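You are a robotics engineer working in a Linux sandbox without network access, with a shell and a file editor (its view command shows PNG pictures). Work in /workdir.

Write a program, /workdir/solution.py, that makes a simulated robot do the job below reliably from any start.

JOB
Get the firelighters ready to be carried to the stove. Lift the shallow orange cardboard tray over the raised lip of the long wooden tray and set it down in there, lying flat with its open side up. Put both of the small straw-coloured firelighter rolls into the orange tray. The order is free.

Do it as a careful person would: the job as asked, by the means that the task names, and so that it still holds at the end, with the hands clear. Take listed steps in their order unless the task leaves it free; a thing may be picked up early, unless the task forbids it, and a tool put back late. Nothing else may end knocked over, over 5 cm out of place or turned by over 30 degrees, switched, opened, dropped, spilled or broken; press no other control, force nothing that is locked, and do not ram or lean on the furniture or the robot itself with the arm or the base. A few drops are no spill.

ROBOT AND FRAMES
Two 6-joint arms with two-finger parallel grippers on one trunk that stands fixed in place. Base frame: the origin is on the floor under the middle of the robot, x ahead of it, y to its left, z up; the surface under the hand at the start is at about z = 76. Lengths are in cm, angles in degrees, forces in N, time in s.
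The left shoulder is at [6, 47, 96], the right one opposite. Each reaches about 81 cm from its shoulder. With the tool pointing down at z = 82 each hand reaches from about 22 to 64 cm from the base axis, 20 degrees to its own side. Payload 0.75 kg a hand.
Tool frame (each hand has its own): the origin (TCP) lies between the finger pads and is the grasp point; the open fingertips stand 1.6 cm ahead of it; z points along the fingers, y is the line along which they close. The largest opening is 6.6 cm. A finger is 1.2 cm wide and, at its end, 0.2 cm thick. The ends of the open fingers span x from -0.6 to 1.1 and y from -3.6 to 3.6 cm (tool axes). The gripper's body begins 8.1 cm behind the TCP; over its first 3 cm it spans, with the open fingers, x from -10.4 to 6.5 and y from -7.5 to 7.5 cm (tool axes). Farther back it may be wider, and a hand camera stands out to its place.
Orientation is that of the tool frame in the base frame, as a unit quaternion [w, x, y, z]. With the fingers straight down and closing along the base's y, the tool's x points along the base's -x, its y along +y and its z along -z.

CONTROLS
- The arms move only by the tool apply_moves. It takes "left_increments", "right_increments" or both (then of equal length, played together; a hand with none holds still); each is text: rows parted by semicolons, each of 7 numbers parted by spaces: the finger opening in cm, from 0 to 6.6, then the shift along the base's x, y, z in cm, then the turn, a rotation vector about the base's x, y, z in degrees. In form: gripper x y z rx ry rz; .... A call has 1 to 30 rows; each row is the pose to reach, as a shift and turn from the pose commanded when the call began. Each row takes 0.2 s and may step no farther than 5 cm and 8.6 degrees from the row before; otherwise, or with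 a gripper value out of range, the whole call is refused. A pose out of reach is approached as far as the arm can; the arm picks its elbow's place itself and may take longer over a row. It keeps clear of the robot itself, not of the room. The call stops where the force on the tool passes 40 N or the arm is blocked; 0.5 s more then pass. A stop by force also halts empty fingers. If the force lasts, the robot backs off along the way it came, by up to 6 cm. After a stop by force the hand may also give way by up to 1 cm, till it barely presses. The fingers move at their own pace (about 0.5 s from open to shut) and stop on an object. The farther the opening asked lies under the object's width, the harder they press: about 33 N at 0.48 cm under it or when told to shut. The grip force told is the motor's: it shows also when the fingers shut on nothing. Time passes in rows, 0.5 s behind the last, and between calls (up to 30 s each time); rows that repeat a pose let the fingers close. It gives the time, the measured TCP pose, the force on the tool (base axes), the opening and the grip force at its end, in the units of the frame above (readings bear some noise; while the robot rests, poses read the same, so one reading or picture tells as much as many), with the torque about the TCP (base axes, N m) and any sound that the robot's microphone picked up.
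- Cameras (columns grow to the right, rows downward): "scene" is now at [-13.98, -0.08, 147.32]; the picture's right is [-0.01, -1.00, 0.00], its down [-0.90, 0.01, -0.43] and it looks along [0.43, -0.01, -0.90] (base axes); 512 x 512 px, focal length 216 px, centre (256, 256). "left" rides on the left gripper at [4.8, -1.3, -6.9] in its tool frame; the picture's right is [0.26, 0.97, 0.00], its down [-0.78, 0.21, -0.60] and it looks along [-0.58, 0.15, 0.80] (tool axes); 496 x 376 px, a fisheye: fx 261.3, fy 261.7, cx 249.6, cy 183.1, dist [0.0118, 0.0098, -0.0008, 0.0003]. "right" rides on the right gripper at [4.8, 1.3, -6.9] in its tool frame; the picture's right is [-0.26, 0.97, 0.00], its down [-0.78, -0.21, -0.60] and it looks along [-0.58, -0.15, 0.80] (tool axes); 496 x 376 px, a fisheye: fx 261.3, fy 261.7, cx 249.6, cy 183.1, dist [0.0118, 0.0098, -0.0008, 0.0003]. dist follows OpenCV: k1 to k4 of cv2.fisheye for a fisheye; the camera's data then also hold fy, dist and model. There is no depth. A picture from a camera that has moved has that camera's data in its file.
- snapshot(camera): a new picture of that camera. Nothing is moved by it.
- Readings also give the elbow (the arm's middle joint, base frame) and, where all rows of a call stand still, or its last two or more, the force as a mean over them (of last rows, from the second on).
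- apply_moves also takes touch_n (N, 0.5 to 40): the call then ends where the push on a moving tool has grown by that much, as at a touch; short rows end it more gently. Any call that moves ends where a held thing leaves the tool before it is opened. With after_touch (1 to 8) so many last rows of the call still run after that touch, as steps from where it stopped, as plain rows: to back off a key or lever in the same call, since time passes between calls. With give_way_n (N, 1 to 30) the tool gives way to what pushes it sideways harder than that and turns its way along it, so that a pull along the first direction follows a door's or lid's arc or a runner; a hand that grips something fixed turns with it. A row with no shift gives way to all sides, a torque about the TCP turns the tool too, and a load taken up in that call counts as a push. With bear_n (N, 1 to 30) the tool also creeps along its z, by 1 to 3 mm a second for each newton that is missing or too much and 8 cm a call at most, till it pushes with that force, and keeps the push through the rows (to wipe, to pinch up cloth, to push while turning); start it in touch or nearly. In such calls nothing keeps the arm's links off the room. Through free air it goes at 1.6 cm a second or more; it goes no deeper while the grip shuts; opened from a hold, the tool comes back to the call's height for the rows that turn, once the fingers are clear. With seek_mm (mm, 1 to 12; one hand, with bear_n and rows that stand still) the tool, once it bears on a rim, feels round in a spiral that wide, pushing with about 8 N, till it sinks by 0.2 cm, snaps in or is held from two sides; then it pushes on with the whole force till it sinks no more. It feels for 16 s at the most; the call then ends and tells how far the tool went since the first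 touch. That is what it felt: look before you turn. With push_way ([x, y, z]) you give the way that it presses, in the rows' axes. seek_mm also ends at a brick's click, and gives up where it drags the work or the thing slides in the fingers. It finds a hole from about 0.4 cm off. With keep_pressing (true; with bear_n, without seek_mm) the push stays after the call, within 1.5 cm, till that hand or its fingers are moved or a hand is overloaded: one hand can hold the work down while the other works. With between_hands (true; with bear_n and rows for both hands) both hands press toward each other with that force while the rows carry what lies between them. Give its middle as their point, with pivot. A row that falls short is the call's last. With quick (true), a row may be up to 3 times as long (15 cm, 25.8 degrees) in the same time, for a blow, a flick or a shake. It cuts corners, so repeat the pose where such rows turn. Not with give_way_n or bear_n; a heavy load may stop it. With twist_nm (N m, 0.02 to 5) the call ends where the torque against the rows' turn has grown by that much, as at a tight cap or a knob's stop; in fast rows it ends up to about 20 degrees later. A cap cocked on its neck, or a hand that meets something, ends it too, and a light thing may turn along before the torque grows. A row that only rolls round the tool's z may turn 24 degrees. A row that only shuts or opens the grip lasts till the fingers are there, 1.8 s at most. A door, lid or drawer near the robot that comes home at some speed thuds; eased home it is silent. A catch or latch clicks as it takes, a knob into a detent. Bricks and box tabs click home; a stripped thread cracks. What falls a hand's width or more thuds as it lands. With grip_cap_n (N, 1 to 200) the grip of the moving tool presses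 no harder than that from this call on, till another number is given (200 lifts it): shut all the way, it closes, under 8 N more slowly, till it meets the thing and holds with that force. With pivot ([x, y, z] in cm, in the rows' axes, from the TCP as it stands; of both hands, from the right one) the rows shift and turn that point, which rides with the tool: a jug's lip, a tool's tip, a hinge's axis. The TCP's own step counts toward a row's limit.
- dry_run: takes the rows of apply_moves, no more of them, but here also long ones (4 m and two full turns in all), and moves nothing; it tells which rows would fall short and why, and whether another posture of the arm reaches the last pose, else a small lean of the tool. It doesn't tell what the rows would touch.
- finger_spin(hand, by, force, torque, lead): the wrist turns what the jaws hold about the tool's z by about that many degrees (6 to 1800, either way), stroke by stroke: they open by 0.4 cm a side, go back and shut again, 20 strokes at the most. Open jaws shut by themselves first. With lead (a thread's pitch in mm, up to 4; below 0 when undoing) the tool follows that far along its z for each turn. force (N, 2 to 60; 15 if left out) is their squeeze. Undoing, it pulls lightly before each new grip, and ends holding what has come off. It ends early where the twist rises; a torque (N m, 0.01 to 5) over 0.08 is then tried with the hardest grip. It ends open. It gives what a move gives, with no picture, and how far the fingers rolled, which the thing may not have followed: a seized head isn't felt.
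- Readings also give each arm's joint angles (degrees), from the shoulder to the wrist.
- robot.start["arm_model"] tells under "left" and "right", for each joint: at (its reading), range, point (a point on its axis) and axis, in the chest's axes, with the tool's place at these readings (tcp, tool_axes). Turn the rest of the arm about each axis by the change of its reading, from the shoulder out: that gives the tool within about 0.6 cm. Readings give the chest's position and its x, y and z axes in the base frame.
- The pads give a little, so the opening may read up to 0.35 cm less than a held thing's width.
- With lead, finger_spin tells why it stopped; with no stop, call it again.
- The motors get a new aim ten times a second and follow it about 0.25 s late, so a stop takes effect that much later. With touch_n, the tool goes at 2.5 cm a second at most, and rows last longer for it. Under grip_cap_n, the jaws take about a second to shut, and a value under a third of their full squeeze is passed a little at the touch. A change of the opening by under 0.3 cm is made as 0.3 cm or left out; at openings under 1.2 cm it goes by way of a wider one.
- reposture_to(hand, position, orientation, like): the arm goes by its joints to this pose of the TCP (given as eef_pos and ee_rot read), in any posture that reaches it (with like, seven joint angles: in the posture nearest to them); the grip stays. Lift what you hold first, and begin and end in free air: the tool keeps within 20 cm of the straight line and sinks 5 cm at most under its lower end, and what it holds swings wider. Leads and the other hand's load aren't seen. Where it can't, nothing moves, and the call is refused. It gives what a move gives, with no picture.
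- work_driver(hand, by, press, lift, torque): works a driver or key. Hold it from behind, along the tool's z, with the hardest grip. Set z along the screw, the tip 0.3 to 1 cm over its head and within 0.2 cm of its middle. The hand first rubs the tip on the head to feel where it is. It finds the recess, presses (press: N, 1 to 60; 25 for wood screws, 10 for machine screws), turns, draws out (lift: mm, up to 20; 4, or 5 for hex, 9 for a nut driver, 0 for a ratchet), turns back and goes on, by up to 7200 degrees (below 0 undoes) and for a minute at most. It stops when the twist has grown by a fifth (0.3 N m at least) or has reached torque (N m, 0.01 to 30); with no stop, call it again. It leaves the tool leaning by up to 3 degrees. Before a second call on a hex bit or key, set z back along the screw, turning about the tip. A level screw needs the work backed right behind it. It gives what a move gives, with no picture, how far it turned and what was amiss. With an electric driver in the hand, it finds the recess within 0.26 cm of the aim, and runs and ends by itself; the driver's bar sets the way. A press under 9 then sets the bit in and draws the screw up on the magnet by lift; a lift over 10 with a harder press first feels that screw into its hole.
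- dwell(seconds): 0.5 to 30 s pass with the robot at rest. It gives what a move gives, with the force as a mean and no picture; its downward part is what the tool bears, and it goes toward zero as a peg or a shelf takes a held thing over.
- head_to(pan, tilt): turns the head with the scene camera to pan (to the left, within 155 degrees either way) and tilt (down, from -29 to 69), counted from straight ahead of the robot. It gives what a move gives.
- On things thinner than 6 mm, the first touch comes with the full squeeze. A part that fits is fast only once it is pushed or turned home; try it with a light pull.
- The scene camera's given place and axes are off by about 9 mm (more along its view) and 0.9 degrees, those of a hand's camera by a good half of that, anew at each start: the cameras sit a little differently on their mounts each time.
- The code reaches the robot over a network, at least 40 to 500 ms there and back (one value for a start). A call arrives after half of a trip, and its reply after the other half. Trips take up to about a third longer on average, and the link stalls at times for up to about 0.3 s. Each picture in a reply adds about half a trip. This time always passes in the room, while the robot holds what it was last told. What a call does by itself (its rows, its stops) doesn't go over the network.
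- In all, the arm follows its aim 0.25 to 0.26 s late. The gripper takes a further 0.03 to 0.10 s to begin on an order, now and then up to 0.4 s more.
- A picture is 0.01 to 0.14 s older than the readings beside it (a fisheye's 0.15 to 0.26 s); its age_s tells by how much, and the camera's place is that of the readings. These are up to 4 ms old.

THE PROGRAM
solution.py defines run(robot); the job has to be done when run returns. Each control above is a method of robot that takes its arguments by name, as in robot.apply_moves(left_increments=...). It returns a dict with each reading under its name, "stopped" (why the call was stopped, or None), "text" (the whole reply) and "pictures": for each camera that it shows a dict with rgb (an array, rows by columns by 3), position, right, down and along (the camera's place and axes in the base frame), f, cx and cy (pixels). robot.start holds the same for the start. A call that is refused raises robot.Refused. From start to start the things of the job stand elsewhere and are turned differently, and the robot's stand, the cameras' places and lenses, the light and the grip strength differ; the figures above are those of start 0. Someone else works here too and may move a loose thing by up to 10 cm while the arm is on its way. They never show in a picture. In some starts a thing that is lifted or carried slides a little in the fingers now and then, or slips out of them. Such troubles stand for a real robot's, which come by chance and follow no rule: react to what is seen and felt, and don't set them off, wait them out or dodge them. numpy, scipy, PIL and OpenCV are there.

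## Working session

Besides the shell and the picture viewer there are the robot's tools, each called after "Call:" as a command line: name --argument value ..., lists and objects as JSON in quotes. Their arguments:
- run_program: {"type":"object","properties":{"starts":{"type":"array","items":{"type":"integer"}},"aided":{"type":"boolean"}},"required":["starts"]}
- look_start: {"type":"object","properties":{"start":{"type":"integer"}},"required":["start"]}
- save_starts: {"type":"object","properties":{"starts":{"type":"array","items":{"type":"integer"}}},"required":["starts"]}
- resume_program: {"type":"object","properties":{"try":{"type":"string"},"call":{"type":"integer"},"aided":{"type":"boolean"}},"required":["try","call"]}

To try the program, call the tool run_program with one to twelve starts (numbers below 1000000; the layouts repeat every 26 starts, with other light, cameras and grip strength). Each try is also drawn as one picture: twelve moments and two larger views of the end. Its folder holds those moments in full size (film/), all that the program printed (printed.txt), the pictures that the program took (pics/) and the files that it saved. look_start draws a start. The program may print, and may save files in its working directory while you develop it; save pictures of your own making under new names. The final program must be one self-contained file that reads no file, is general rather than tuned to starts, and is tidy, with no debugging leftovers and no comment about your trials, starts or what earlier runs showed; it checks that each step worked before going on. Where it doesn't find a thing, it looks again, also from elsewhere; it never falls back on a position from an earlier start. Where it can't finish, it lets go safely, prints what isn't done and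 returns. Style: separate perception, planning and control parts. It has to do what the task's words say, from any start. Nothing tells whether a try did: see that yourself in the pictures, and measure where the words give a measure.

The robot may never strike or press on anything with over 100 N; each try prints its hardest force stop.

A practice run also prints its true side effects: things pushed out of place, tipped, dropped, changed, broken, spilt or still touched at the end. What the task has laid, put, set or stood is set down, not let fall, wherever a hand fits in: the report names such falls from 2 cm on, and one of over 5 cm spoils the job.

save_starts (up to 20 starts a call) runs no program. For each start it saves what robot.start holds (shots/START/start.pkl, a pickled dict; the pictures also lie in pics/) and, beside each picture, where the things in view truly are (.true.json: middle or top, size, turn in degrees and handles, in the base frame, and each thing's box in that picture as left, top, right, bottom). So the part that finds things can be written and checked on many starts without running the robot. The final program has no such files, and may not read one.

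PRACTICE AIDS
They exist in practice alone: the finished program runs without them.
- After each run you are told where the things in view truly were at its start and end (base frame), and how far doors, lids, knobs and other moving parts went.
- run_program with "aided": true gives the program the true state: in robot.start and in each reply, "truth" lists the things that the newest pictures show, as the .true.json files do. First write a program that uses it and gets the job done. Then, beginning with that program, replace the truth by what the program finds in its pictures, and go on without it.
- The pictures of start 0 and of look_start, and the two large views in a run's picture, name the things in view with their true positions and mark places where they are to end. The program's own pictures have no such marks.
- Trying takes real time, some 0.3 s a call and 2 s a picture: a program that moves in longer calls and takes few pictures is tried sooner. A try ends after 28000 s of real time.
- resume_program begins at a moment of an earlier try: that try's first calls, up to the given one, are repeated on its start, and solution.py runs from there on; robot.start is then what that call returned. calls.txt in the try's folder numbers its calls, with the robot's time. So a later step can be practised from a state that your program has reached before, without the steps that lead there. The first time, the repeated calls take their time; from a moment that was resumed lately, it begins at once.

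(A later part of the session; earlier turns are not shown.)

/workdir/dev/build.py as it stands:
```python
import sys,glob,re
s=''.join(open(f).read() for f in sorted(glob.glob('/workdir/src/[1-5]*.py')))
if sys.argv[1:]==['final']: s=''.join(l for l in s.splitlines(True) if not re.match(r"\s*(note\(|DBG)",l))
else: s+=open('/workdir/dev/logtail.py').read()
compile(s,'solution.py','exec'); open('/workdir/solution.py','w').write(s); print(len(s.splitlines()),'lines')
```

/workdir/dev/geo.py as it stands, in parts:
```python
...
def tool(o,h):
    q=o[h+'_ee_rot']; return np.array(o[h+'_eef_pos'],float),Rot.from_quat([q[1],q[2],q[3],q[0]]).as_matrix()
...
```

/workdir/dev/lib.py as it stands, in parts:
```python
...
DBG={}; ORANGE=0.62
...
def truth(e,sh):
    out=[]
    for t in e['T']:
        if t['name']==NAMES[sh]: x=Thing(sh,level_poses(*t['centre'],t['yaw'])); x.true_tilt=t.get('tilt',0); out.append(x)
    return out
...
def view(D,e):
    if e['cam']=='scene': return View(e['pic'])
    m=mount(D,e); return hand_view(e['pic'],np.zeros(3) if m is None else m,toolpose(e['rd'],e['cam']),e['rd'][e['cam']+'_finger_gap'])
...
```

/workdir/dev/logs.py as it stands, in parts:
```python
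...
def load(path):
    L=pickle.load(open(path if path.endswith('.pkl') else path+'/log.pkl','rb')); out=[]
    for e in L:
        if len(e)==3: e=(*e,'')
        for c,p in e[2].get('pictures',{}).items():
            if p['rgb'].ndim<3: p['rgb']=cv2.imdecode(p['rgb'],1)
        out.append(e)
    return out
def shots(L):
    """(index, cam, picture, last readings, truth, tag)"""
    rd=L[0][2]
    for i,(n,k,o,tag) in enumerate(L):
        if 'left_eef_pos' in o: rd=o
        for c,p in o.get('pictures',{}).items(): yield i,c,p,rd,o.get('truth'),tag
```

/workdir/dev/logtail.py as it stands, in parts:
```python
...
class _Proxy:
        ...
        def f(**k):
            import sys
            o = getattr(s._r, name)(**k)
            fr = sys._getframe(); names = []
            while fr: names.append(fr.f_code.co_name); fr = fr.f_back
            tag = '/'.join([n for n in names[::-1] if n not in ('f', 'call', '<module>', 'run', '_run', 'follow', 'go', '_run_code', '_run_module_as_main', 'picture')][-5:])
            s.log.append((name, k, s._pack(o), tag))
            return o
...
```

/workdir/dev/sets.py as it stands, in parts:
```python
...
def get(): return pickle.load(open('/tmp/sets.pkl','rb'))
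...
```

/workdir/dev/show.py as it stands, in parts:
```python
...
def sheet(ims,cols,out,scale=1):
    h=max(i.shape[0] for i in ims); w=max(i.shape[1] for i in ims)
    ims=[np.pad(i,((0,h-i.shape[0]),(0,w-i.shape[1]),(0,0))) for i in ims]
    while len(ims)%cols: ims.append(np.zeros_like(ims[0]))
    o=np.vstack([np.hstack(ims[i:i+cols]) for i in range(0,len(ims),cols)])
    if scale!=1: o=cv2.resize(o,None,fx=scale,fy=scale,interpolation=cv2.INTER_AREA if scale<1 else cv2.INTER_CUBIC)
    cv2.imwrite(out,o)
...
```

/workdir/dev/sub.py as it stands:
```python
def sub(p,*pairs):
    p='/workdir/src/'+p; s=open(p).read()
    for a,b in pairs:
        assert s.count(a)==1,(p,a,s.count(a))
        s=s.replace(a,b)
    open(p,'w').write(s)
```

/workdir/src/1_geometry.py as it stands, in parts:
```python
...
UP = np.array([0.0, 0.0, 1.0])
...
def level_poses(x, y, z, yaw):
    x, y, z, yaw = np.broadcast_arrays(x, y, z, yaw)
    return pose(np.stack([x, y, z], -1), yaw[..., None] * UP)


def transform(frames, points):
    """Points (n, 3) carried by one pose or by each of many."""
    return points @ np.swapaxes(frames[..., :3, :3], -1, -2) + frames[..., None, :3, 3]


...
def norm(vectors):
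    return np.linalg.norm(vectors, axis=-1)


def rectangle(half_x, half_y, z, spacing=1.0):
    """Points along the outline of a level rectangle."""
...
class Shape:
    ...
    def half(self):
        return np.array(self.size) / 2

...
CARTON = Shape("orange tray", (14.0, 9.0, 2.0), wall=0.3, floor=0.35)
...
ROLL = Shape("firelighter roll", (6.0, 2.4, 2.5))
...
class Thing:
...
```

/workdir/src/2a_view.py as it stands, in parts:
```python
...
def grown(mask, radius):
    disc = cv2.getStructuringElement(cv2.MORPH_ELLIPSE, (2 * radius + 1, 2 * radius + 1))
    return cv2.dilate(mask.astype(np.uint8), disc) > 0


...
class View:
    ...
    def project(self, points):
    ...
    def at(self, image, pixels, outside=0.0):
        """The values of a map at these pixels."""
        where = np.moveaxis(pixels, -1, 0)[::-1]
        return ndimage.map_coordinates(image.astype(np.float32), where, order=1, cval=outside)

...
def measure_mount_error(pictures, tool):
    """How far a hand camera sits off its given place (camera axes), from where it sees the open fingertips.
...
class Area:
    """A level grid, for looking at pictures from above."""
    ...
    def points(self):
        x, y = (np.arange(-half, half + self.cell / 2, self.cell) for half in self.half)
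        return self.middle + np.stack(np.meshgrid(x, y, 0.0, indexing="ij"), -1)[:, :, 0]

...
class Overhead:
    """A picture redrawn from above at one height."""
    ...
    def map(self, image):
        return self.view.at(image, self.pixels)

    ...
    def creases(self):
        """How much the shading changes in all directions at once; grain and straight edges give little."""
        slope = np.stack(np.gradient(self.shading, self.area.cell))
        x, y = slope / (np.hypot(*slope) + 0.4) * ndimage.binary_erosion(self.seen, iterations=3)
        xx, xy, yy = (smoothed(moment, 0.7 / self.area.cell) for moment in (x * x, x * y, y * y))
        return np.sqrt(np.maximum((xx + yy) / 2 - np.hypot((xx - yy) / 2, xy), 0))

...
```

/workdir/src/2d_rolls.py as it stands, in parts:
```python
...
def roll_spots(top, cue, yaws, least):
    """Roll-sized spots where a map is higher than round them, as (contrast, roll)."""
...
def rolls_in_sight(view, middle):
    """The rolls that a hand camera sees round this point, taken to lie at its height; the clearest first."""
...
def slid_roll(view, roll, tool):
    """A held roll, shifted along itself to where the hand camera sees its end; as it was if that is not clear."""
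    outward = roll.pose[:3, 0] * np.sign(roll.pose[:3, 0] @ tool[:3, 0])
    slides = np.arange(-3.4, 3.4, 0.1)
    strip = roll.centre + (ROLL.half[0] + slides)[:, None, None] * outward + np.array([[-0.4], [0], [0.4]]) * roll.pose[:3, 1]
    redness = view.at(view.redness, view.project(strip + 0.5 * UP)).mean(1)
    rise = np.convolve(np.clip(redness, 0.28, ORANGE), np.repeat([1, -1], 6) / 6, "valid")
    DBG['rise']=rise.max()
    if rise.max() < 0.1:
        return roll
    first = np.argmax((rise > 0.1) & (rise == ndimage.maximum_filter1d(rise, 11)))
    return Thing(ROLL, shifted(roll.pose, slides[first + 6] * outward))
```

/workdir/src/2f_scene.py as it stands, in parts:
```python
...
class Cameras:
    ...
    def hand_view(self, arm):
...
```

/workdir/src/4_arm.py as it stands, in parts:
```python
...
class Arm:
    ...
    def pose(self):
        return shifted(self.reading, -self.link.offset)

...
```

View /workdir/v/a.png

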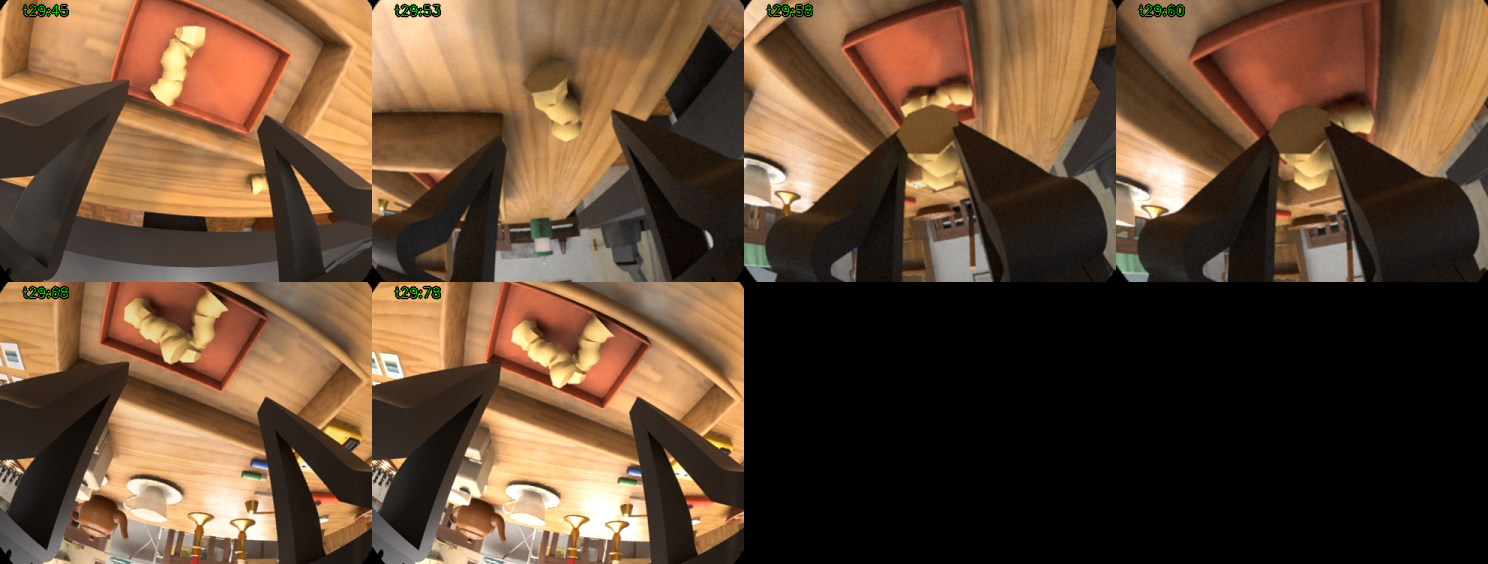

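```bash
cd /workdir && cat dev/logs.py dev/geo.py | head -80; cat > dev/t_place.py <<'E'
"""believed against true place of a held roll relative to the carton"""
import sys,glob,pickle; sys.path.insert(0,'/workdir/dev')
from logs import *; from geo import tool
np.set_printoptions(precision=1,suppress=True,linewidth=200)
E=[]
for r in sorted(sum([glob.glob('/workdir/runs/'+p+'*') for p in sys.argv[1:]],[])):
    try: L=load(r); N=pickle.load(open(r+'/notes.pkl','rb'))
    except Exception: continue
    S={i:(c,rd,T) for i,c,p,rd,T,tag in shots(L)}
    for a,b in zip(N,N[1:]):
        if a[1]=='load' and b[1]=='carton' and a[0]==b[0] and b[2]['seen'] and S[a[0]][2]:
            c,rd,T=S[a[0]]; P,R=tool(rd,c)
            ro=min([t for t in T if t['name']=='firelighter'],key=lambda t:np.linalg.norm(t['centre']-P)); ca=[t for t in T if t['name']=='firelighter carton']
            if not ca or P[2]>84.5: continue
            true=np.array(ro['centre'])-ca[0]['centre']; bel=np.array(a[2]['load'][0])-b[2]['seen'][0]
            x=R[:,0]*[1,1,0]; x/=np.linalg.norm(x); y=np.cross([0,0,1],x); e=true-bel
            E.append([e@x,e@y,e[2]]); print(r[14:],a[0],c[0],np.array(E[-1]),'rise',a[2]['rise'],'grasp',a[2]['grasp'],'toolx_z %.2f'%R[2,0],'tilt',ro['tilt'],'len' if abs(np.cos(np.radians(ro['yaw']-ca[0]['yaw'])))>.7 else '')
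E=np.array(E); print(E.mean(0),E.std(0))
E
python dev/t_place.py 010 011 012
```

```text
import pickle,cv2,numpy as np,glob
def load(path):
    L=pickle.load(open(path if path.endswith('.pkl') else path+'/log.pkl','rb')); out=[]
    for e in L:
        if len(e)==3: e=(*e,'')
        for c,p in e[2].get('pictures',{}).items():
            if p['rgb'].ndim<3: p['rgb']=cv2.imdecode(p['rgb'],1)
        out.append(e)
    return out
def shots(L):
    """(index, cam, picture, last readings, truth, tag)"""
    rd=L[0][2]
    for i,(n,k,o,tag) in enumerate(L):
        if 'left_eef_pos' in o: rd=o
        for c,p in o.get('pictures',{}).items(): yield i,c,p,rd,o.get('truth'),tag
import numpy as np, cv2
from scipy.spatial.transform import Rotation as Rot
def camR(p):
    R=np.array([p['right'],p['down'],p['along']],float); u,_,v=np.linalg.svd(R); return u@v
def proj_c(p,Q):
    if p.get('model')=='fisheye':
        r=np.hypot(Q[...,0],Q[...,1])+1e-9; th=np.arctan2(r,Q[...,2]); k=p['dist']; t2=th*th
        d=th*(1+t2*(k[0]+t2*(k[1]+t2*(k[2]+t2*k[3]))))/r
        return np.stack([p['f']*d*Q[...,0]+p['cx'],p['fy']*d*Q[...,1]+p['cy']],-1)
    return np.stack([p['f']*Q[...,0]/Q[...,2]+p['cx'],p['f']*Q[...,1]/Q[...,2]+p['cy']],-1)
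def proj(p,P): return proj_c(p,(np.asarray(P,float)-p['position'])@camR(p).T)
def boxedges(c,size,yaw,wall=0,floor=0):
    a=np.radians(yaw); R=np.array([[np.cos(a),-np.sin(a),0],[np.sin(a),np.cos(a),0],[0,0,1]])
    E=[]; 
    def ring(hx,hy,z): 
        q=[(hx,hy,z),(-hx,hy,z),(-hx,-hy,z),(hx,-hy,z)]
        return [(q[i],q[(i+1)%4]) for i in range(4)]
    hx,hy,hz=np.array(size)/2
    E+=ring(hx,hy,hz)+ring(hx,hy,-hz)
    if wall: E+=ring(hx-wall,hy-wall,hz)+ring(hx-wall,hy-wall,-hz+floor)
    return [np.linspace(a,b,20)@R.T+c for a,b in E]
def draw(im,p,edges,col,s=1):
    for e in edges:
        cv2.polylines(im,[np.round(((proj(p,e)+.5)*s-.5)*16).astype(np.int32)],False,col,1,cv2.LINE_AA,4)
def ray_c(p,uv):
    uv=np.asarray(uv,float)
    if p.get('model')=='fisheye':
        x=(uv[...,0]-p['cx'])/p['f']; y=(uv[...,1]-p['cy'])/p['fy']; d=np.hypot(x,y)+1e-9; th=d.copy(); k=p['dist']
        for _ in range(6): t2=th*th; th=d/(1+t2*(k[0]+t2*(k[1]+t2*(k[2]+t2*k[3]))))
        return np.stack([np.sin(th)*x/d,np.sin(th)*y/d,np.cos(th)],-1)
    v=np.stack([(uv[...,0]-p['cx'])/p['f'],(uv[...,1]-p['cy'])/p['f'],np.ones(uv.shape[:-1])],-1); return v/np.linalg.norm(v,axis=-1,keepdims=True)
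def tool(o,h):
    q=o[h+'_ee_rot']; return np.array(o[h+'_eef_pos'],float),Rot.from_quat([q[1],q[2],q[3],q[0]]).as_matrix()
def tri(O,D):
    A=sum(np.eye(3)-np.outer(d,d) for d in D); b=sum((np.eye(3)-np.outer(d,d))@o for o,d in zip(O,D)); return np.linalg.solve(A,b)
010_start1 46 l [-0.2  0.5  0.4] rise 0.23 grasp [-1.0, 0.3, 0.9] toolx_z -0.01 tilt 9 
010_start1 66 l [-0.3  0.3  0.2] rise 0.18 grasp [-1.7, -0.0, 1.0] toolx_z -0.38 tilt 4 
010_start1 68 l [-0.3  0.3  0.2] rise 0.18 grasp [-1.7, 0.0, 1.0] toolx_z -0.36 tilt 3 
010_start10 58 l [-0.3  0.2  0.1] rise 0.3 grasp [-0.8, 0.3, 0.7] toolx_z -0.01 tilt 9 
010_start10 77 l [-0.3 -0.  -0.2] rise 0.11 grasp [-1.0, 0.0, 0.7] toolx_z -0.02 tilt 2 
010_start2 65 l [-0.4  0.5  0.1] rise 0.25 grasp [-1.2, 0.0, 0.5] toolx_z -0.13 tilt 3 
010_start2 67 l [-0.3  0.4  0.4] rise 0.25 grasp [-1.2, 0.0, 0.5] toolx_z -0.12 tilt 4 
010_start2 87 l [ 2.8  0.3 -0.1] rise 0.16 grasp [-1.2, 0.3, 1.2] toolx_z -0.01 tilt 10 len
010_start2 89 l [-0.2  0.   0.3] rise 0.08 grasp [-1.2, 0.3, 1.2] toolx_z 0.03 tilt 8 len
010_start32 74 l [-0.2 -0.3  0.1] rise 0.28 grasp [-1.9, -0.5, 1.3] toolx_z 0.10 tilt 20 
010_start32 113 l [ 0.  -0.3 -0.4] rise 0.26 grasp [-2.2, 0.0, 0.5] toolx_z 0.10 tilt 4 
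010_start4 75 l [0.1 0.3 0.1] rise 0.21 grasp [-0.4, 0.3, 1.3] toolx_z -0.15 tilt 11 
010_start4 138 l [ 0.2  0.1 -0.3] rise 0.25 grasp [-0.8, -0.0, 0.9] toolx_z -0.14 tilt 4 
010_start4 140 l [ 0.2  0.1 -0.2] rise 0.25 grasp [-0.8, -0.0, 0.9] toolx_z -0.13 tilt 4 
010_start9 65 l [-0.4 -0.  -0.2] rise 0.17 grasp [0.6, 0.3, 1.1] toolx_z -0.14 tilt 6 
010_start9 104 l [ 0.1 -0.3 -0.1] rise 0.27 grasp [0.8, 0.5, 1.0] toolx_z -0.00 tilt 18 
011_start13 57 l [ 0.3 -0.2  0. ] rise 0.25 grasp [-0.5, 0.0, 0.4] toolx_z -0.02 tilt 3 
011_start13 75 l [-0.3 -0.4  0. ] rise 0.18 grasp [0.0, -0.3, 0.8] toolx_z -0.25 tilt 9 
011_start16 55 l [-1.   0.4  0.2] rise 0.18 grasp [-0.3, 0.0, 0.8] toolx_z -0.36 tilt 1 
011_start16 73 l [-0.4  0.3 -0.1] rise 0.28 grasp [-2.7, -0.5, 1.3] toolx_z 0.21 tilt 101 
011_start17 83 l [0.3 0.2 0.2] rise 0.22 grasp [-0.4, -0.3, 0.9] toolx_z -0.02 tilt 7 
011_start17 102 l [-0.1  0.4  0.3] rise 0.26 grasp [1.5, -0.3, 0.8] toolx_z -0.03 tilt 11 
011_start17 104 l [-0.   0.4  0.4] rise 0.26 grasp [1.4, -0.3, 0.8] toolx_z 0.00 tilt 12 
011_start18 40 l [-0.4  0.4  0.2] rise 0.28 grasp [-1.1, 0.0, 0.5] toolx_z -0.02 tilt 7 
011_start18 59 l [ 0.1  0.2 -0.3] rise 0.29 grasp [-0.9, 0.0, 0.5] toolx_z -0.02 tilt 5 
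011_start18 61 l [-0.2  0.2 -0.4] rise 0.29 grasp [-1.2, 0.0, 0.6] toolx_z -0.00 tilt 7 
011_start2 64 l [-0.2  0.5  0.1] rise 0.23 grasp [-0.9, 0.0, 0.7] toolx_z -0.14 tilt 3 
011_start2 83 l [-1.2  0.3 -0.1] rise 0.24 grasp [-1.1, 0.3, 1.0] toolx_z -0.12 tilt 9 len
011_start2 102 l [-0.1  0.4  0. ] rise 0.23 grasp [-0.3, 0.3, 0.9] toolx_z -0.12 tilt 9 len
011_start20 59 l [-0.5  0.3 -0.4] rise 0.28 grasp [-1.9, 0.0, 0.9] toolx_z -0.03 tilt 14 
011_start20 99 l [-0.   0.3  0.5] rise 0.23 grasp [-0.8, 0.0, 0.9] toolx_z -0.13 tilt 2 
011_start21 59 l [0.1 0.1 0.2] rise 0.21 grasp [0.5, -0.3, 0.8] toolx_z 0.01 tilt 7 
011_start21 81 l [0.  0.3 0.4] rise 0.28 grasp [-0.8, 0.3, 1.0] toolx_z 0.00 tilt 9 
011_start22 38 l [-0.1 -0.4  0.5] rise 0.27 grasp [0.4, 0.3, 0.8] toolx_z -0.00 tilt 11 
011_start22 59 l [ 0.1 -0.2  0.1] rise 0.23 grasp [-1.2, 0.0, 0.6] toolx_z -0.03 tilt 5 
012_start16 67 l [-0.4  0.2  0.1] rise 0.17 grasp [-0.9, 0.3, 1.0] toolx_z -0.12 tilt 5 
012_start16 85 l [-0.9 -0.7  0.6] rise 0.3 grasp [-2.7, -0.5, 1.3] toolx_z 0.13 tilt 113 
012_start16 87 l [-0.9 -0.8  0.7] rise 0.29 grasp [-2.7, -0.5, 1.3] toolx_z 0.12 tilt 111 
012_start23 42 l [-0.1 -0.3 -0.2] rise 0.26 grasp [-0.8, 0.3, 0.8] toolx_z -0.16 tilt 6 
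012_start23 61 l [ 0.  -0.3  0.2] rise 0.19 grasp [0.7, 0.3, 1.0] toolx_z -0.11 tilt 9 len
012_start24 60 l [-0.4  0.1  0.5] rise 0.17 grasp [-0.9, 0.3, 1.1] toolx_z -0.24 tilt 8 
012_start24 78 l [-0.3  0.1  0. ] rise 0.2 grasp [0.5, 0.0, 0.6] toolx_z -0.12 tilt 2 
012_start25 60 l [-0.   0.2  0.3] rise 0.19 grasp [-1.3, 0.0, 0.7] toolx_z -0.14 tilt 4 
012_start25 80 l [-0.4  0.1  0.3] rise 0.14 grasp [-0.1, -0.0, 0.9] toolx_z -0.27 tilt 5 
012_start26 64 l [0.2 0.1 0. ] rise 0.23 grasp [-1.1, 0.3, 0.8] toolx_z -0.02 tilt 9 
012_start26 83 l [-0.5 -0.2  0.4] rise 0.18 grasp [0.0, -0.3, 1.0] toolx_z -0.15 tilt 11 
012_start28 61 l [-0.3  0.4  0.2] rise 0.26 grasp [-1.1, -0.0, 0.5] toolx_z -0.15 tilt 4 
012_start28 79 l [-0.6 -0.2 -0.3] rise 0.29 grasp [-1.1, 0.2, 0.7] toolx_z 0.12 tilt 6 
012_start29 40 l [-0.  -0.8  0.5] rise 0.27 grasp [-0.9, -0.2, 0.9] toolx_z 0.21 tilt 16 
012_start29 60 r [-1.7  0.3 -0.4] rise 0.11 grasp [-0.4, -0.0, 0.7] toolx_z -0.36 tilt 3 len
012_start30 58 l [-0.7  0.4  0.1] rise 0.19 grasp [0.4, 0.3, 0.9] toolx_z -0.14 tilt 11 
012_start30 77 l [ 0.1 -0.  -0.3] rise 0.3 grasp [0.7, 0.3, 0.7] toolx_z -0.00 tilt 7 
[-0.2  0.1  0.1] [0.6 0.3 0.3]
```

```bash
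cd /workdir && cat dev/lib.py; PYTHONPATH=dev python - <<'E'
from sub import sub
sub('2d_rolls.py',
('''    strip = roll.centre + (ROLL.half[0] + slides)[:, None, None] * outward + np.array([[-0.4], [0], [0.4]]) * roll.pose[:3, 1]
    redness = view.at(view.redness, view.project(strip + 0.5 * UP)).mean(1)
''','''    ends = roll.centre + (ROLL.half[0] + slides)[:, None] * outward
    ends += np.sign((ends - view.eye) @ outward)[:, None] * UP    # the outline is the end's top or its bottom
    strip = ends[:, None] + np.array([[-0.4], [0], [0.4]]) * roll.pose[:3, 1]
    redness = view.at(view.redness, view.project(strip)).mean(1)
'''))
E
python dev/build.py
cat > dev/t_slid.py <<'E'
import sys,glob,pickle; sys.path.insert(0,'/workdir/dev'); sys.path.insert(0,'/workdir')
from logs import *; from geo import tool; import solution as S
np.set_printoptions(precision=1,suppress=True,linewidth=200)
E=[]
for r in sorted(sum([glob.glob('/workdir/runs/'+p+'*') for p in sys.argv[1:]],[])):
    try: L=load(r); N=pickle.load(open(r+'/notes.pkl','rb'))
    except Exception: continue
    sh={}; op={h:[] for h in S.HANDS}; me={}
    for i,c,p,rd,T,tag in shots(L):
        if c=='scene': continue
        P,R=tool(rd,c); t=np.eye(4); t[:3,:3]=R; t[:3,3]=P
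        if me.get(c) is None and rd[c+'_finger_gap']>6.4:
            op[c].append(p)
            if i: me[c]=S.measure_mount_error(op[c],t)
        sh[i]=(c,p,t,rd[c+'_finger_gap'],T,me.get(c))
    for a,b in zip(N,N[1:]):
        if a[1]=='load' and b[1]=='carton' and a[0]==b[0] and b[2]['seen'] and sh[a[0]][4]:
            c,p,t,gap,T,m=sh[a[0]]; P=t[:3,3]
            ro=min([t for t in T if t['name']=='firelighter'],key=lambda t:np.linalg.norm(t['centre']-P)); ca=[t for t in T if t['name']=='firelighter carton']
            if not ca: continue
            off=np.array([*a[2]['offset'],0]); v=S.hand_view(p,np.zeros(3) if m is None else m,t,gap)
            load_=S.Thing(S.ROLL,S.level_poses(*(a[2]['load'][0]+off),a[2]['load'][1]))
            new=S.slid_roll(v,load_,t)
            true=np.array(ro['centre'])-ca[0]['centre']; bel=np.array(a[2]['load'][0])-b[2]['seen'][0]
            x=t[:3,0]*[1,1,0]; x/=np.linalg.norm(x); e=(true-bel)@x; e2=e-(new.centre-load_.centre)@x
            E.append([e,e2,P[2]>84.5])
            if max(abs(e),abs(e2))>.65: print(r[14:],a[0],c[0],np.array(E[-1]),'rise',a[2]['rise'],round(S.DBG['rise'],2),'grasp',a[2]['grasp'],'toolx_z %.2f'%t[2,0],'tilt',ro['tilt'])
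E=np.array(E)
for k in (0,1): F=E[E[:,2]==k]; print(len(F),F.mean(0).round(2).tolist(),F.std(0).round(2).tolist())
E
python dev/t_slid.py 010 011 012
```

```text
import glob,sys,time
sys.path.insert(0,'/workdir/dev')
DBG={}; ORANGE=0.62
for f in sorted(glob.glob('/workdir/src/[1-4]*.py')): exec(compile(open(f).read(),f,'exec'))
from sets import get,parked; from show import sheet,lab; import geo
np.set_printoptions(precision=2,suppress=True,linewidth=200)
NAMES={CARTON:'firelighter carton',TRAY:'kindling tray',ROLL:'firelighter'}
def truth(e,sh):
    out=[]
    for t in e['T']:
        if t['name']==NAMES[sh]: x=Thing(sh,level_poses(*t['centre'],t['yaw'])); x.true_tilt=t.get('tilt',0); out.append(x)
    return out
def dyaw(a,b): return (a.yaw-b.yaw+90)%180-90
def outline(im,view,th,col,s=1):
    c=th.corners
    for i in range(8):
        for b in (1,2,4):
            if not i&b: cv2.polylines(im,[np.round(((view.project(np.linspace(c[i],c[i|b],12))+.5)*s-.5)*16).astype(np.int32)],False,col,1,cv2.LINE_AA,4)
def toolpose(rd,h):
    P,R=geo.tool(rd,h); m=np.eye(4); m[:3,:3]=R; m[:3,3]=P; return m
_M={}
def mount(D,e):
    k=(e['run'],e['cam'])
    if k not in _M:
        S=[x for x in D if x['run']==e['run'] and x['cam']==e['cam'] and x['rd'][e['cam']+'_finger_gap']>6.5][:2]
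        _M[k]=measure_mount_error([x['pic'] for x in S],toolpose(S[-1]['rd'],e['cam'])) if S else None
    return _M[k]
def view(D,e):
    if e['cam']=='scene': return View(e['pic'])
    m=mount(D,e); return hand_view(e['pic'],np.zeros(3) if m is None else m,toolpose(e['rd'],e['cam']),e['rd'][e['cam']+'_finger_gap'])
def dim(v,label):
    im=v.rgb.astype(np.uint8).copy(); im[v.hidden]=im[v.hidden]//2+np.array([0,0,70],np.uint8); return lab(im,label)
1769 lines
010_start2 85 l [1.1 1.1 1. ] rise 0.1 0.07 grasp [-0.3, 0.3, 1.2] toolx_z 0.00 tilt 9
010_start2 87 l [2.8 3.  0. ] rise 0.16 0.12 grasp [-1.2, 0.3, 1.2] toolx_z -0.01 tilt 10
010_start2 93 l [-1.2 -1.1  1. ] rise 0.22 0.24 grasp [-1.4, 0.3, 1.2] toolx_z 0.03 tilt 7
010_start2 95 l [-0.7 -0.8  1. ] rise 0.22 0.22 grasp [-1.3, 0.3, 1.2] toolx_z 0.03 tilt 17
010_start4 73 l [0.2 0.7 1. ] rise 0.18 0.18 grasp [-0.3, 0.3, 1.3] toolx_z -0.14 tilt 11
011_start13 55 l [0.4 0.7 1. ] rise 0.25 0.25 grasp [-0.6, 0.0, 0.4] toolx_z -0.02 tilt 3
011_start16 53 l [-0.8  0.6  1. ] rise 0.18 0.17 grasp [-0.3, 0.0, 0.8] toolx_z -0.34 tilt 4
011_start16 55 l [-1.   0.5  0. ] rise 0.18 0.17 grasp [-0.3, 0.0, 0.8] toolx_z -0.36 tilt 1
011_start17 81 l [0.4 0.8 1. ] rise 0.22 0.21 grasp [-0.4, -0.3, 0.9] toolx_z -0.01 tilt 7
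011_start2 81 l [-0.8 -0.8  1. ] rise 0.22 0.2 grasp [-0.9, 0.3, 1.0] toolx_z -0.11 tilt 8
011_start2 83 l [-1.2 -1.   0. ] rise 0.24 0.21 grasp [-1.1, 0.3, 1.0] toolx_z -0.12 tilt 9
012_start16 65 l [-0.1  0.8  1. ] rise 0.16 0.16 grasp [-0.9, 0.3, 1.0] toolx_z -0.09 tilt 4
012_start16 83 l [-1.3 -1.2  1. ] rise 0.2 0.2 grasp [-2.8, -0.5, 1.3] toolx_z 0.11 tilt 114
012_start16 85 l [-0.9 -0.8  0. ] rise 0.3 0.31 grasp [-2.7, -0.5, 1.3] toolx_z 0.13 tilt 113
012_start16 87 l [-0.9 -0.8  0. ] rise 0.29 0.3 grasp [-2.7, -0.5, 1.3] toolx_z 0.12 tilt 111
012_start26 62 l [0.3 0.8 1. ] rise 0.23 0.21 grasp [-1.1, 0.3, 0.8] toolx_z -0.02 tilt 9
012_start29 58 r [-2.2 -0.9  1. ] rise 0.11 0.21 grasp [0.4, -0.0, 0.7] toolx_z -0.36 tilt 3
012_start29 60 r [-1.7 -0.4  0. ] rise 0.11 0.15 grasp [-0.4, -0.0, 0.7] toolx_z -0.36 tilt 3
012_start30 56 l [-0.9 -0.1  1. ] rise 0.15 0.2 grasp [0.4, 0.3, 0.9] toolx_z -0.13 tilt 11
012_start30 58 l [-0.7  0.1  0. ] rise 0.19 0.18 grasp [0.4, 0.3, 0.9] toolx_z -0.14 tilt 11
52 [-0.2, 0.15, 0.0] [0.56, 0.54, 0.0]
47 [-0.27, 0.06, 1.0] [0.51, 0.5, 0.0]
```

```bash
cd /workdir && PYTHONPATH=dev python - <<'E'
from sub import sub
sub('2d_rolls.py',('''    ends += np.sign((ends - view.eye) @ outward)[:, None] * UP ''','''    ends += 0.8 * np.sign((ends - view.eye) @ outward)[:, None] * UP '''))
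E
cat dev/sets.py dev/t_roll3.py; python dev/sets.py /workdir/runs/00[5-9]* /workdir/runs/01* | tail -3
```

```text
"""pictures with truth: lists of dict(id, cam, pic, rd, T)"""
import sys,os,pickle,glob; sys.path.insert(0,'/workdir/dev')
from logs import *; from data import start
JOB=('firelighter carton','kindling tray','firelighter')
def build(runs):
    out=[]
    for s in range(40):
        d,T=start(s)
        for c in T: out.append(dict(id=f's{s}',cam=c,pic=d['pictures'][c],rd=d,T=T[c],tag='start',run=f's{s}',i=0))
    for r in runs:
        if not os.path.exists(r+'/log.pkl'): continue
        for i,c,p,rd,T,tag in shots(load(r)):
            if T and i>0: out.append(dict(id=f"{r.split('/')[-1].replace('_start','-')}:{i}",cam=c,pic=p,rd={k:v for k,v in rd.items() if k not in('pictures','truth','text')},T=T,tag=tag,run=r,i=i))
    return out
def get(): return pickle.load(open('/tmp/sets.pkl','rb'))
def parked(e): return e['cam']=='scene' and e['tag']!='start' and e['rd']['left_eef_pos'][1]>35 and e['rd']['right_eef_pos'][1]<-35
if __name__=='__main__':
    o=build(sys.argv[1:]); pickle.dump(o,open('/tmp/sets.pkl','wb')); print(len(o),sum(map(parked,o)))
from lib import *
import pickle
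from multiprocessing import Pool
D=get()
def one(k):
    e=D[k]; rng=np.random.default_rng(k); R=[];F=[];M=[]
    if e['cam']=='scene' or e['tag']=='start': return R,F,M
    tp=toolpose(e['rd'],e['cam']); T=truth(e,ROLL)
    if tp[2,3]<80.0 or tp[2,3]>92 or e['rd'][e['cam']+'_grip_force']>3: return R,F,M
    v=view(D,e); DBG['f']=[]
    tr=truth(e,TRAY) or [Thing(TRAY,pose((200,0,78.5)))]
    r=min(T,key=lambda r:norm(r.centre-tp[:3,3]),default=None)
    near=r is not None and norm((r.centre-tp[:3,3])[:2])<4.5
    S=rolls_in_sight(v,r.centre+[*rng.normal(0,1,2),0] if near else np.array([*tp[:2,3],77.25]))
    def feat(x): return min(DBG['f'],key=lambda f:norm(f[0]-x.centre[:2]))[1]
    if near and not any(norm((x.centre-r.centre)[:2])<3.2 for x in S): M.append((e['id'],[(p.round(1),f) for p,f in DBG['f'] if norm(p-r.centre[:2])<3.5]))
    for x in S:
        d=min([norm((x.centre-t.centre)[:2]) for t in T],default=9)
        if near and norm((x.centre-r.centre)[:2])<3.2: R.append((e['id'],np.array([*feat(x),*(x.centre-r.centre)[:2],dyaw(x,r)])))
        elif d>4: F.append((e['id'],feat(x),x.centre))
    return R,F,M
if __name__=='__main__':
    cv2.setNumThreads(1)
    with Pool(2) as p: O=p.map(one,range(len(D)),8)
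    R,F,M=([x for o in O for x in o[i]] for i in range(3))
    pickle.dump((R,F,M),open('/tmp/rf.pkl','wb'))
    np.set_printoptions(precision=3); print(len(R),len(F),len(M)); print(np.percentile([r[1] for r in R],[0,3,10,50,90,97,100],0))
    if F: print(np.percentile([r[1] for r in F],[0,10,50,90,100],0))
    for r in sorted(R,key=lambda r:r[1][0])[:4]: print('T',r)
    for r in sorted(F,key=lambda r:-r[1][0])[:10]: print('F',r)
    for m in M: print('M',m[0],*[f for p,f in m[1]])
1729 254
```

```bash
cd /workdir && cat > dev/t_heap.py <<'E'
from lib import *
D=get(); ims=[]
for e in D:
    if e['id'] in ['012-29:%d'%i for i in (68,78,110,142)]:
        v=view(D,e); c=truth(e,CARTON)[0]; T=truth(e,ROLL)
        top = Overhead(v, Area(c.centre + 0.9 * UP, (11, 11), 0.2))
        yellowness = ndimage.grey_closing(top.yellowness, footprint=grown(np.pad([[True]], 3), 3))
        straw = yellowness + 0.5 * top.creases()
        sp=roll_spots(top, straw, np.arange(0, 180, 10), 0.06)
        print(e['id'],[(t.centre,t.yaw) for t in T]); 
        for k,s in sorted(sp,key=lambda s:-s[0])[:5]: print('   ',round(k,3),s.centre,round(s.yaw))
        DBG['f']=[]; R=rolls_in_sight(v,c.centre+.6*UP); print('  ->',[(r.centre,round(r.yaw)) for r in R],[f for p,f in DBG['f'] if f[0]>.1])
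        for im in (np.stack([top.map(v.rgb[...,k]) for k in range(3)],-1),np.repeat(np.clip(straw*600,0,255)[...,None],3,-1)):
            im=cv2.resize(im.astype(np.uint8),None,fx=3,fy=3)
            for r in R: cv2.polylines(im,[np.round((transform(r.pose,rectangle(3,1.2,0,9))[:,:2]-top.points[0,0,:2])[:,::-1]/.2*3+1).astype(np.int32)],True,(0,0,255))
            ims.append(im)
sheet(ims,4,'/workdir/v/a.png',1)
E
cd dev && python t_heap.py && time python t_roll3.py | cut -c1-200
```

```text
012-29:68 [(array([41.9,  2.9, 79.9]), np.float64(76.0)), (array([41.5,  6.3, 78.5]), np.float64(-9.999999999999998))]
    0.235 [42.5  1.8 78.7] 50
    0.232 [43.1  4.4 78.7] 130
    0.221 [40.7  5.4 78.7] 0
    0.069 [37.7 11.6 78.7] 90
    0.067 [42.9 -6.  78.7] 160
  -> [(array([42.05,  4.62, 78.4 ]), 158)] [array([0.34, 0.22, 7.55, 2.95, 1.  , 1.  , 0.93]), array([0.26, 0.23, 8.07, 3.  , 1.  , 1.  , 0.91])]
012-29:78 [(array([41.9,  2.9, 79.9]), np.float64(76.0)), (array([41.5,  6.3, 78.5]), np.float64(-9.999999999999998))]
    0.25 [42.9  2.4 78.7] 80
    0.24 [42.9  4.6 78.7] 140
    0.236 [41.1 -0.  78.7] 20
    0.216 [39.1  5.4 78.7] 20
    0.071 [37.7 11.8 78.7] 90
  -> [(array([41.21,  5.1 , 78.4 ]), 166)] [array([0.5 , 0.22, 8.4 , 2.77, 1.  , 1.  , 0.83]), array([0.26, 0.25, 7.98, 3.  , 1.  , 1.  , 0.9 ]), array([0.25, 0.24, 7.47, 3.02, 1.  , 1.  , 0.93])]
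012-29:110 [(array([41.9,  2.9, 79.9]), np.float64(76.0)), (array([41.5,  6.3, 78.5]), np.float64(-9.999999999999998))]
    0.229 [42.9  2.4 78.7] 80
    0.221 [41.3 -0.2 78.7] 30
    0.204 [39.7  5.8 78.7] 10
    0.072 [41.7 -6.  78.7] 150
    0.068 [37.5 11.8 78.7] 90
  -> [(array([41.69,  4.93, 78.4 ]), 164)] [array([0.57, 0.2 , 8.04, 2.76, 1.  , 1.  , 0.9 ]), array([0.12, 0.22, 8.07, 3.1 , 1.  , 1.  , 0.88]), array([0.28, 0.23, 8.01, 2.98, 1.  , 1.  , 0.9 ])]
012-29:142 [(array([41.9,  2.9, 79.9]), np.float64(76.0)), (array([41.5,  6.3, 78.5]), np.float64(-9.999999999999998))]
    0.226 [42.5  2.  78.7] 50
    0.225 [42.9  4.6 78.7] 140
    0.216 [41.1 -0.  78.7] 20
    0.206 [39.7  5.8 78.7] 10
    0.072 [41.9 -6.  78.7] 150
  -> [(array([41.65,  4.95, 78.4 ]), 164)] [array([0.59, 0.21, 8.13, 2.74, 1.  , 1.  , 0.9 ]), array([0.34, 0.23, 8.11, 2.94, 1.  , 1.  , 0.91]), array([0.18, 0.22, 7.42, 3.06, 1.  , 1.  , 0.92])]
313 1 2
[[  0.348   0.103   5.804   1.68    0.756   0.456   0.591  -1.394  -2.509 -11.93 ]
 [  0.681   0.127   6.333   1.947   1.      1.      0.866  -1.014  -1.567  -8.924]
 [  0.974   0.144   6.551   2.041   1.      1.      1.     -0.774  -1.075  -6.372]
 [  1.      0.196   6.911   2.162   1.      1.      1.     -0.059  -0.099  -1.799]
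 [  1.      0.302   7.401   2.31    1.      1.      1.      0.464   0.944   1.742]
 [  1.      0.319   7.943   2.462   1.      1.      1.      0.777   1.215   4.084]
 [  1.      0.36    8.74    2.941   1.      1.      1.      1.228   1.922   7.329]]
[[0.71  0.115 8.127 2.461 1.    0.804 0.884]
 [0.71  0.115 8.127 2.461 1.    0.804 0.884]
 [0.71  0.115 8.127 2.461 1.    0.804 0.884]
 [0.71  0.115 8.127 2.461 1.    0.804 0.884]
 [0.71  0.115 8.127 2.461 1.    0.804 0.884]]
T ('012-29:68', array([ 0.348,  0.283,  7.494,  2.941,  1.   ,  1.   ,  0.942,  0.186, -0.27 , -7.064]))
T ('012-29:110', array([ 0.383,  0.289,  7.426,  2.914,  1.   ,  1.   ,  0.937,  0.061, -0.219, -6.701]))
T ('012-29:142', array([ 0.386,  0.28 ,  7.403,  2.914,  1.   ,  1.   ,  0.946,  0.034, -0.226, -8.83 ]))
T ('008-4:123', array([ 0.397,  0.106,  8.359,  2.417,  1.   ,  0.672,  0.591, -0.583,  0.111, -2.672]))
F ('005-7:38', array([0.71 , 0.115, 8.127, 2.461, 1.   , 0.804, 0.884]), array([21.316,  6.041, 77.3  ]))
M 005-7:38 [0.674 0.12  8.211 2.288 1.    0.691 0.975]
M 010-32:59 [0.25  0.096 6.196 2.431 1.    1.    0.25 ]
real	0m35.246s
user	1m7.701s
sys	0m0.691s
```

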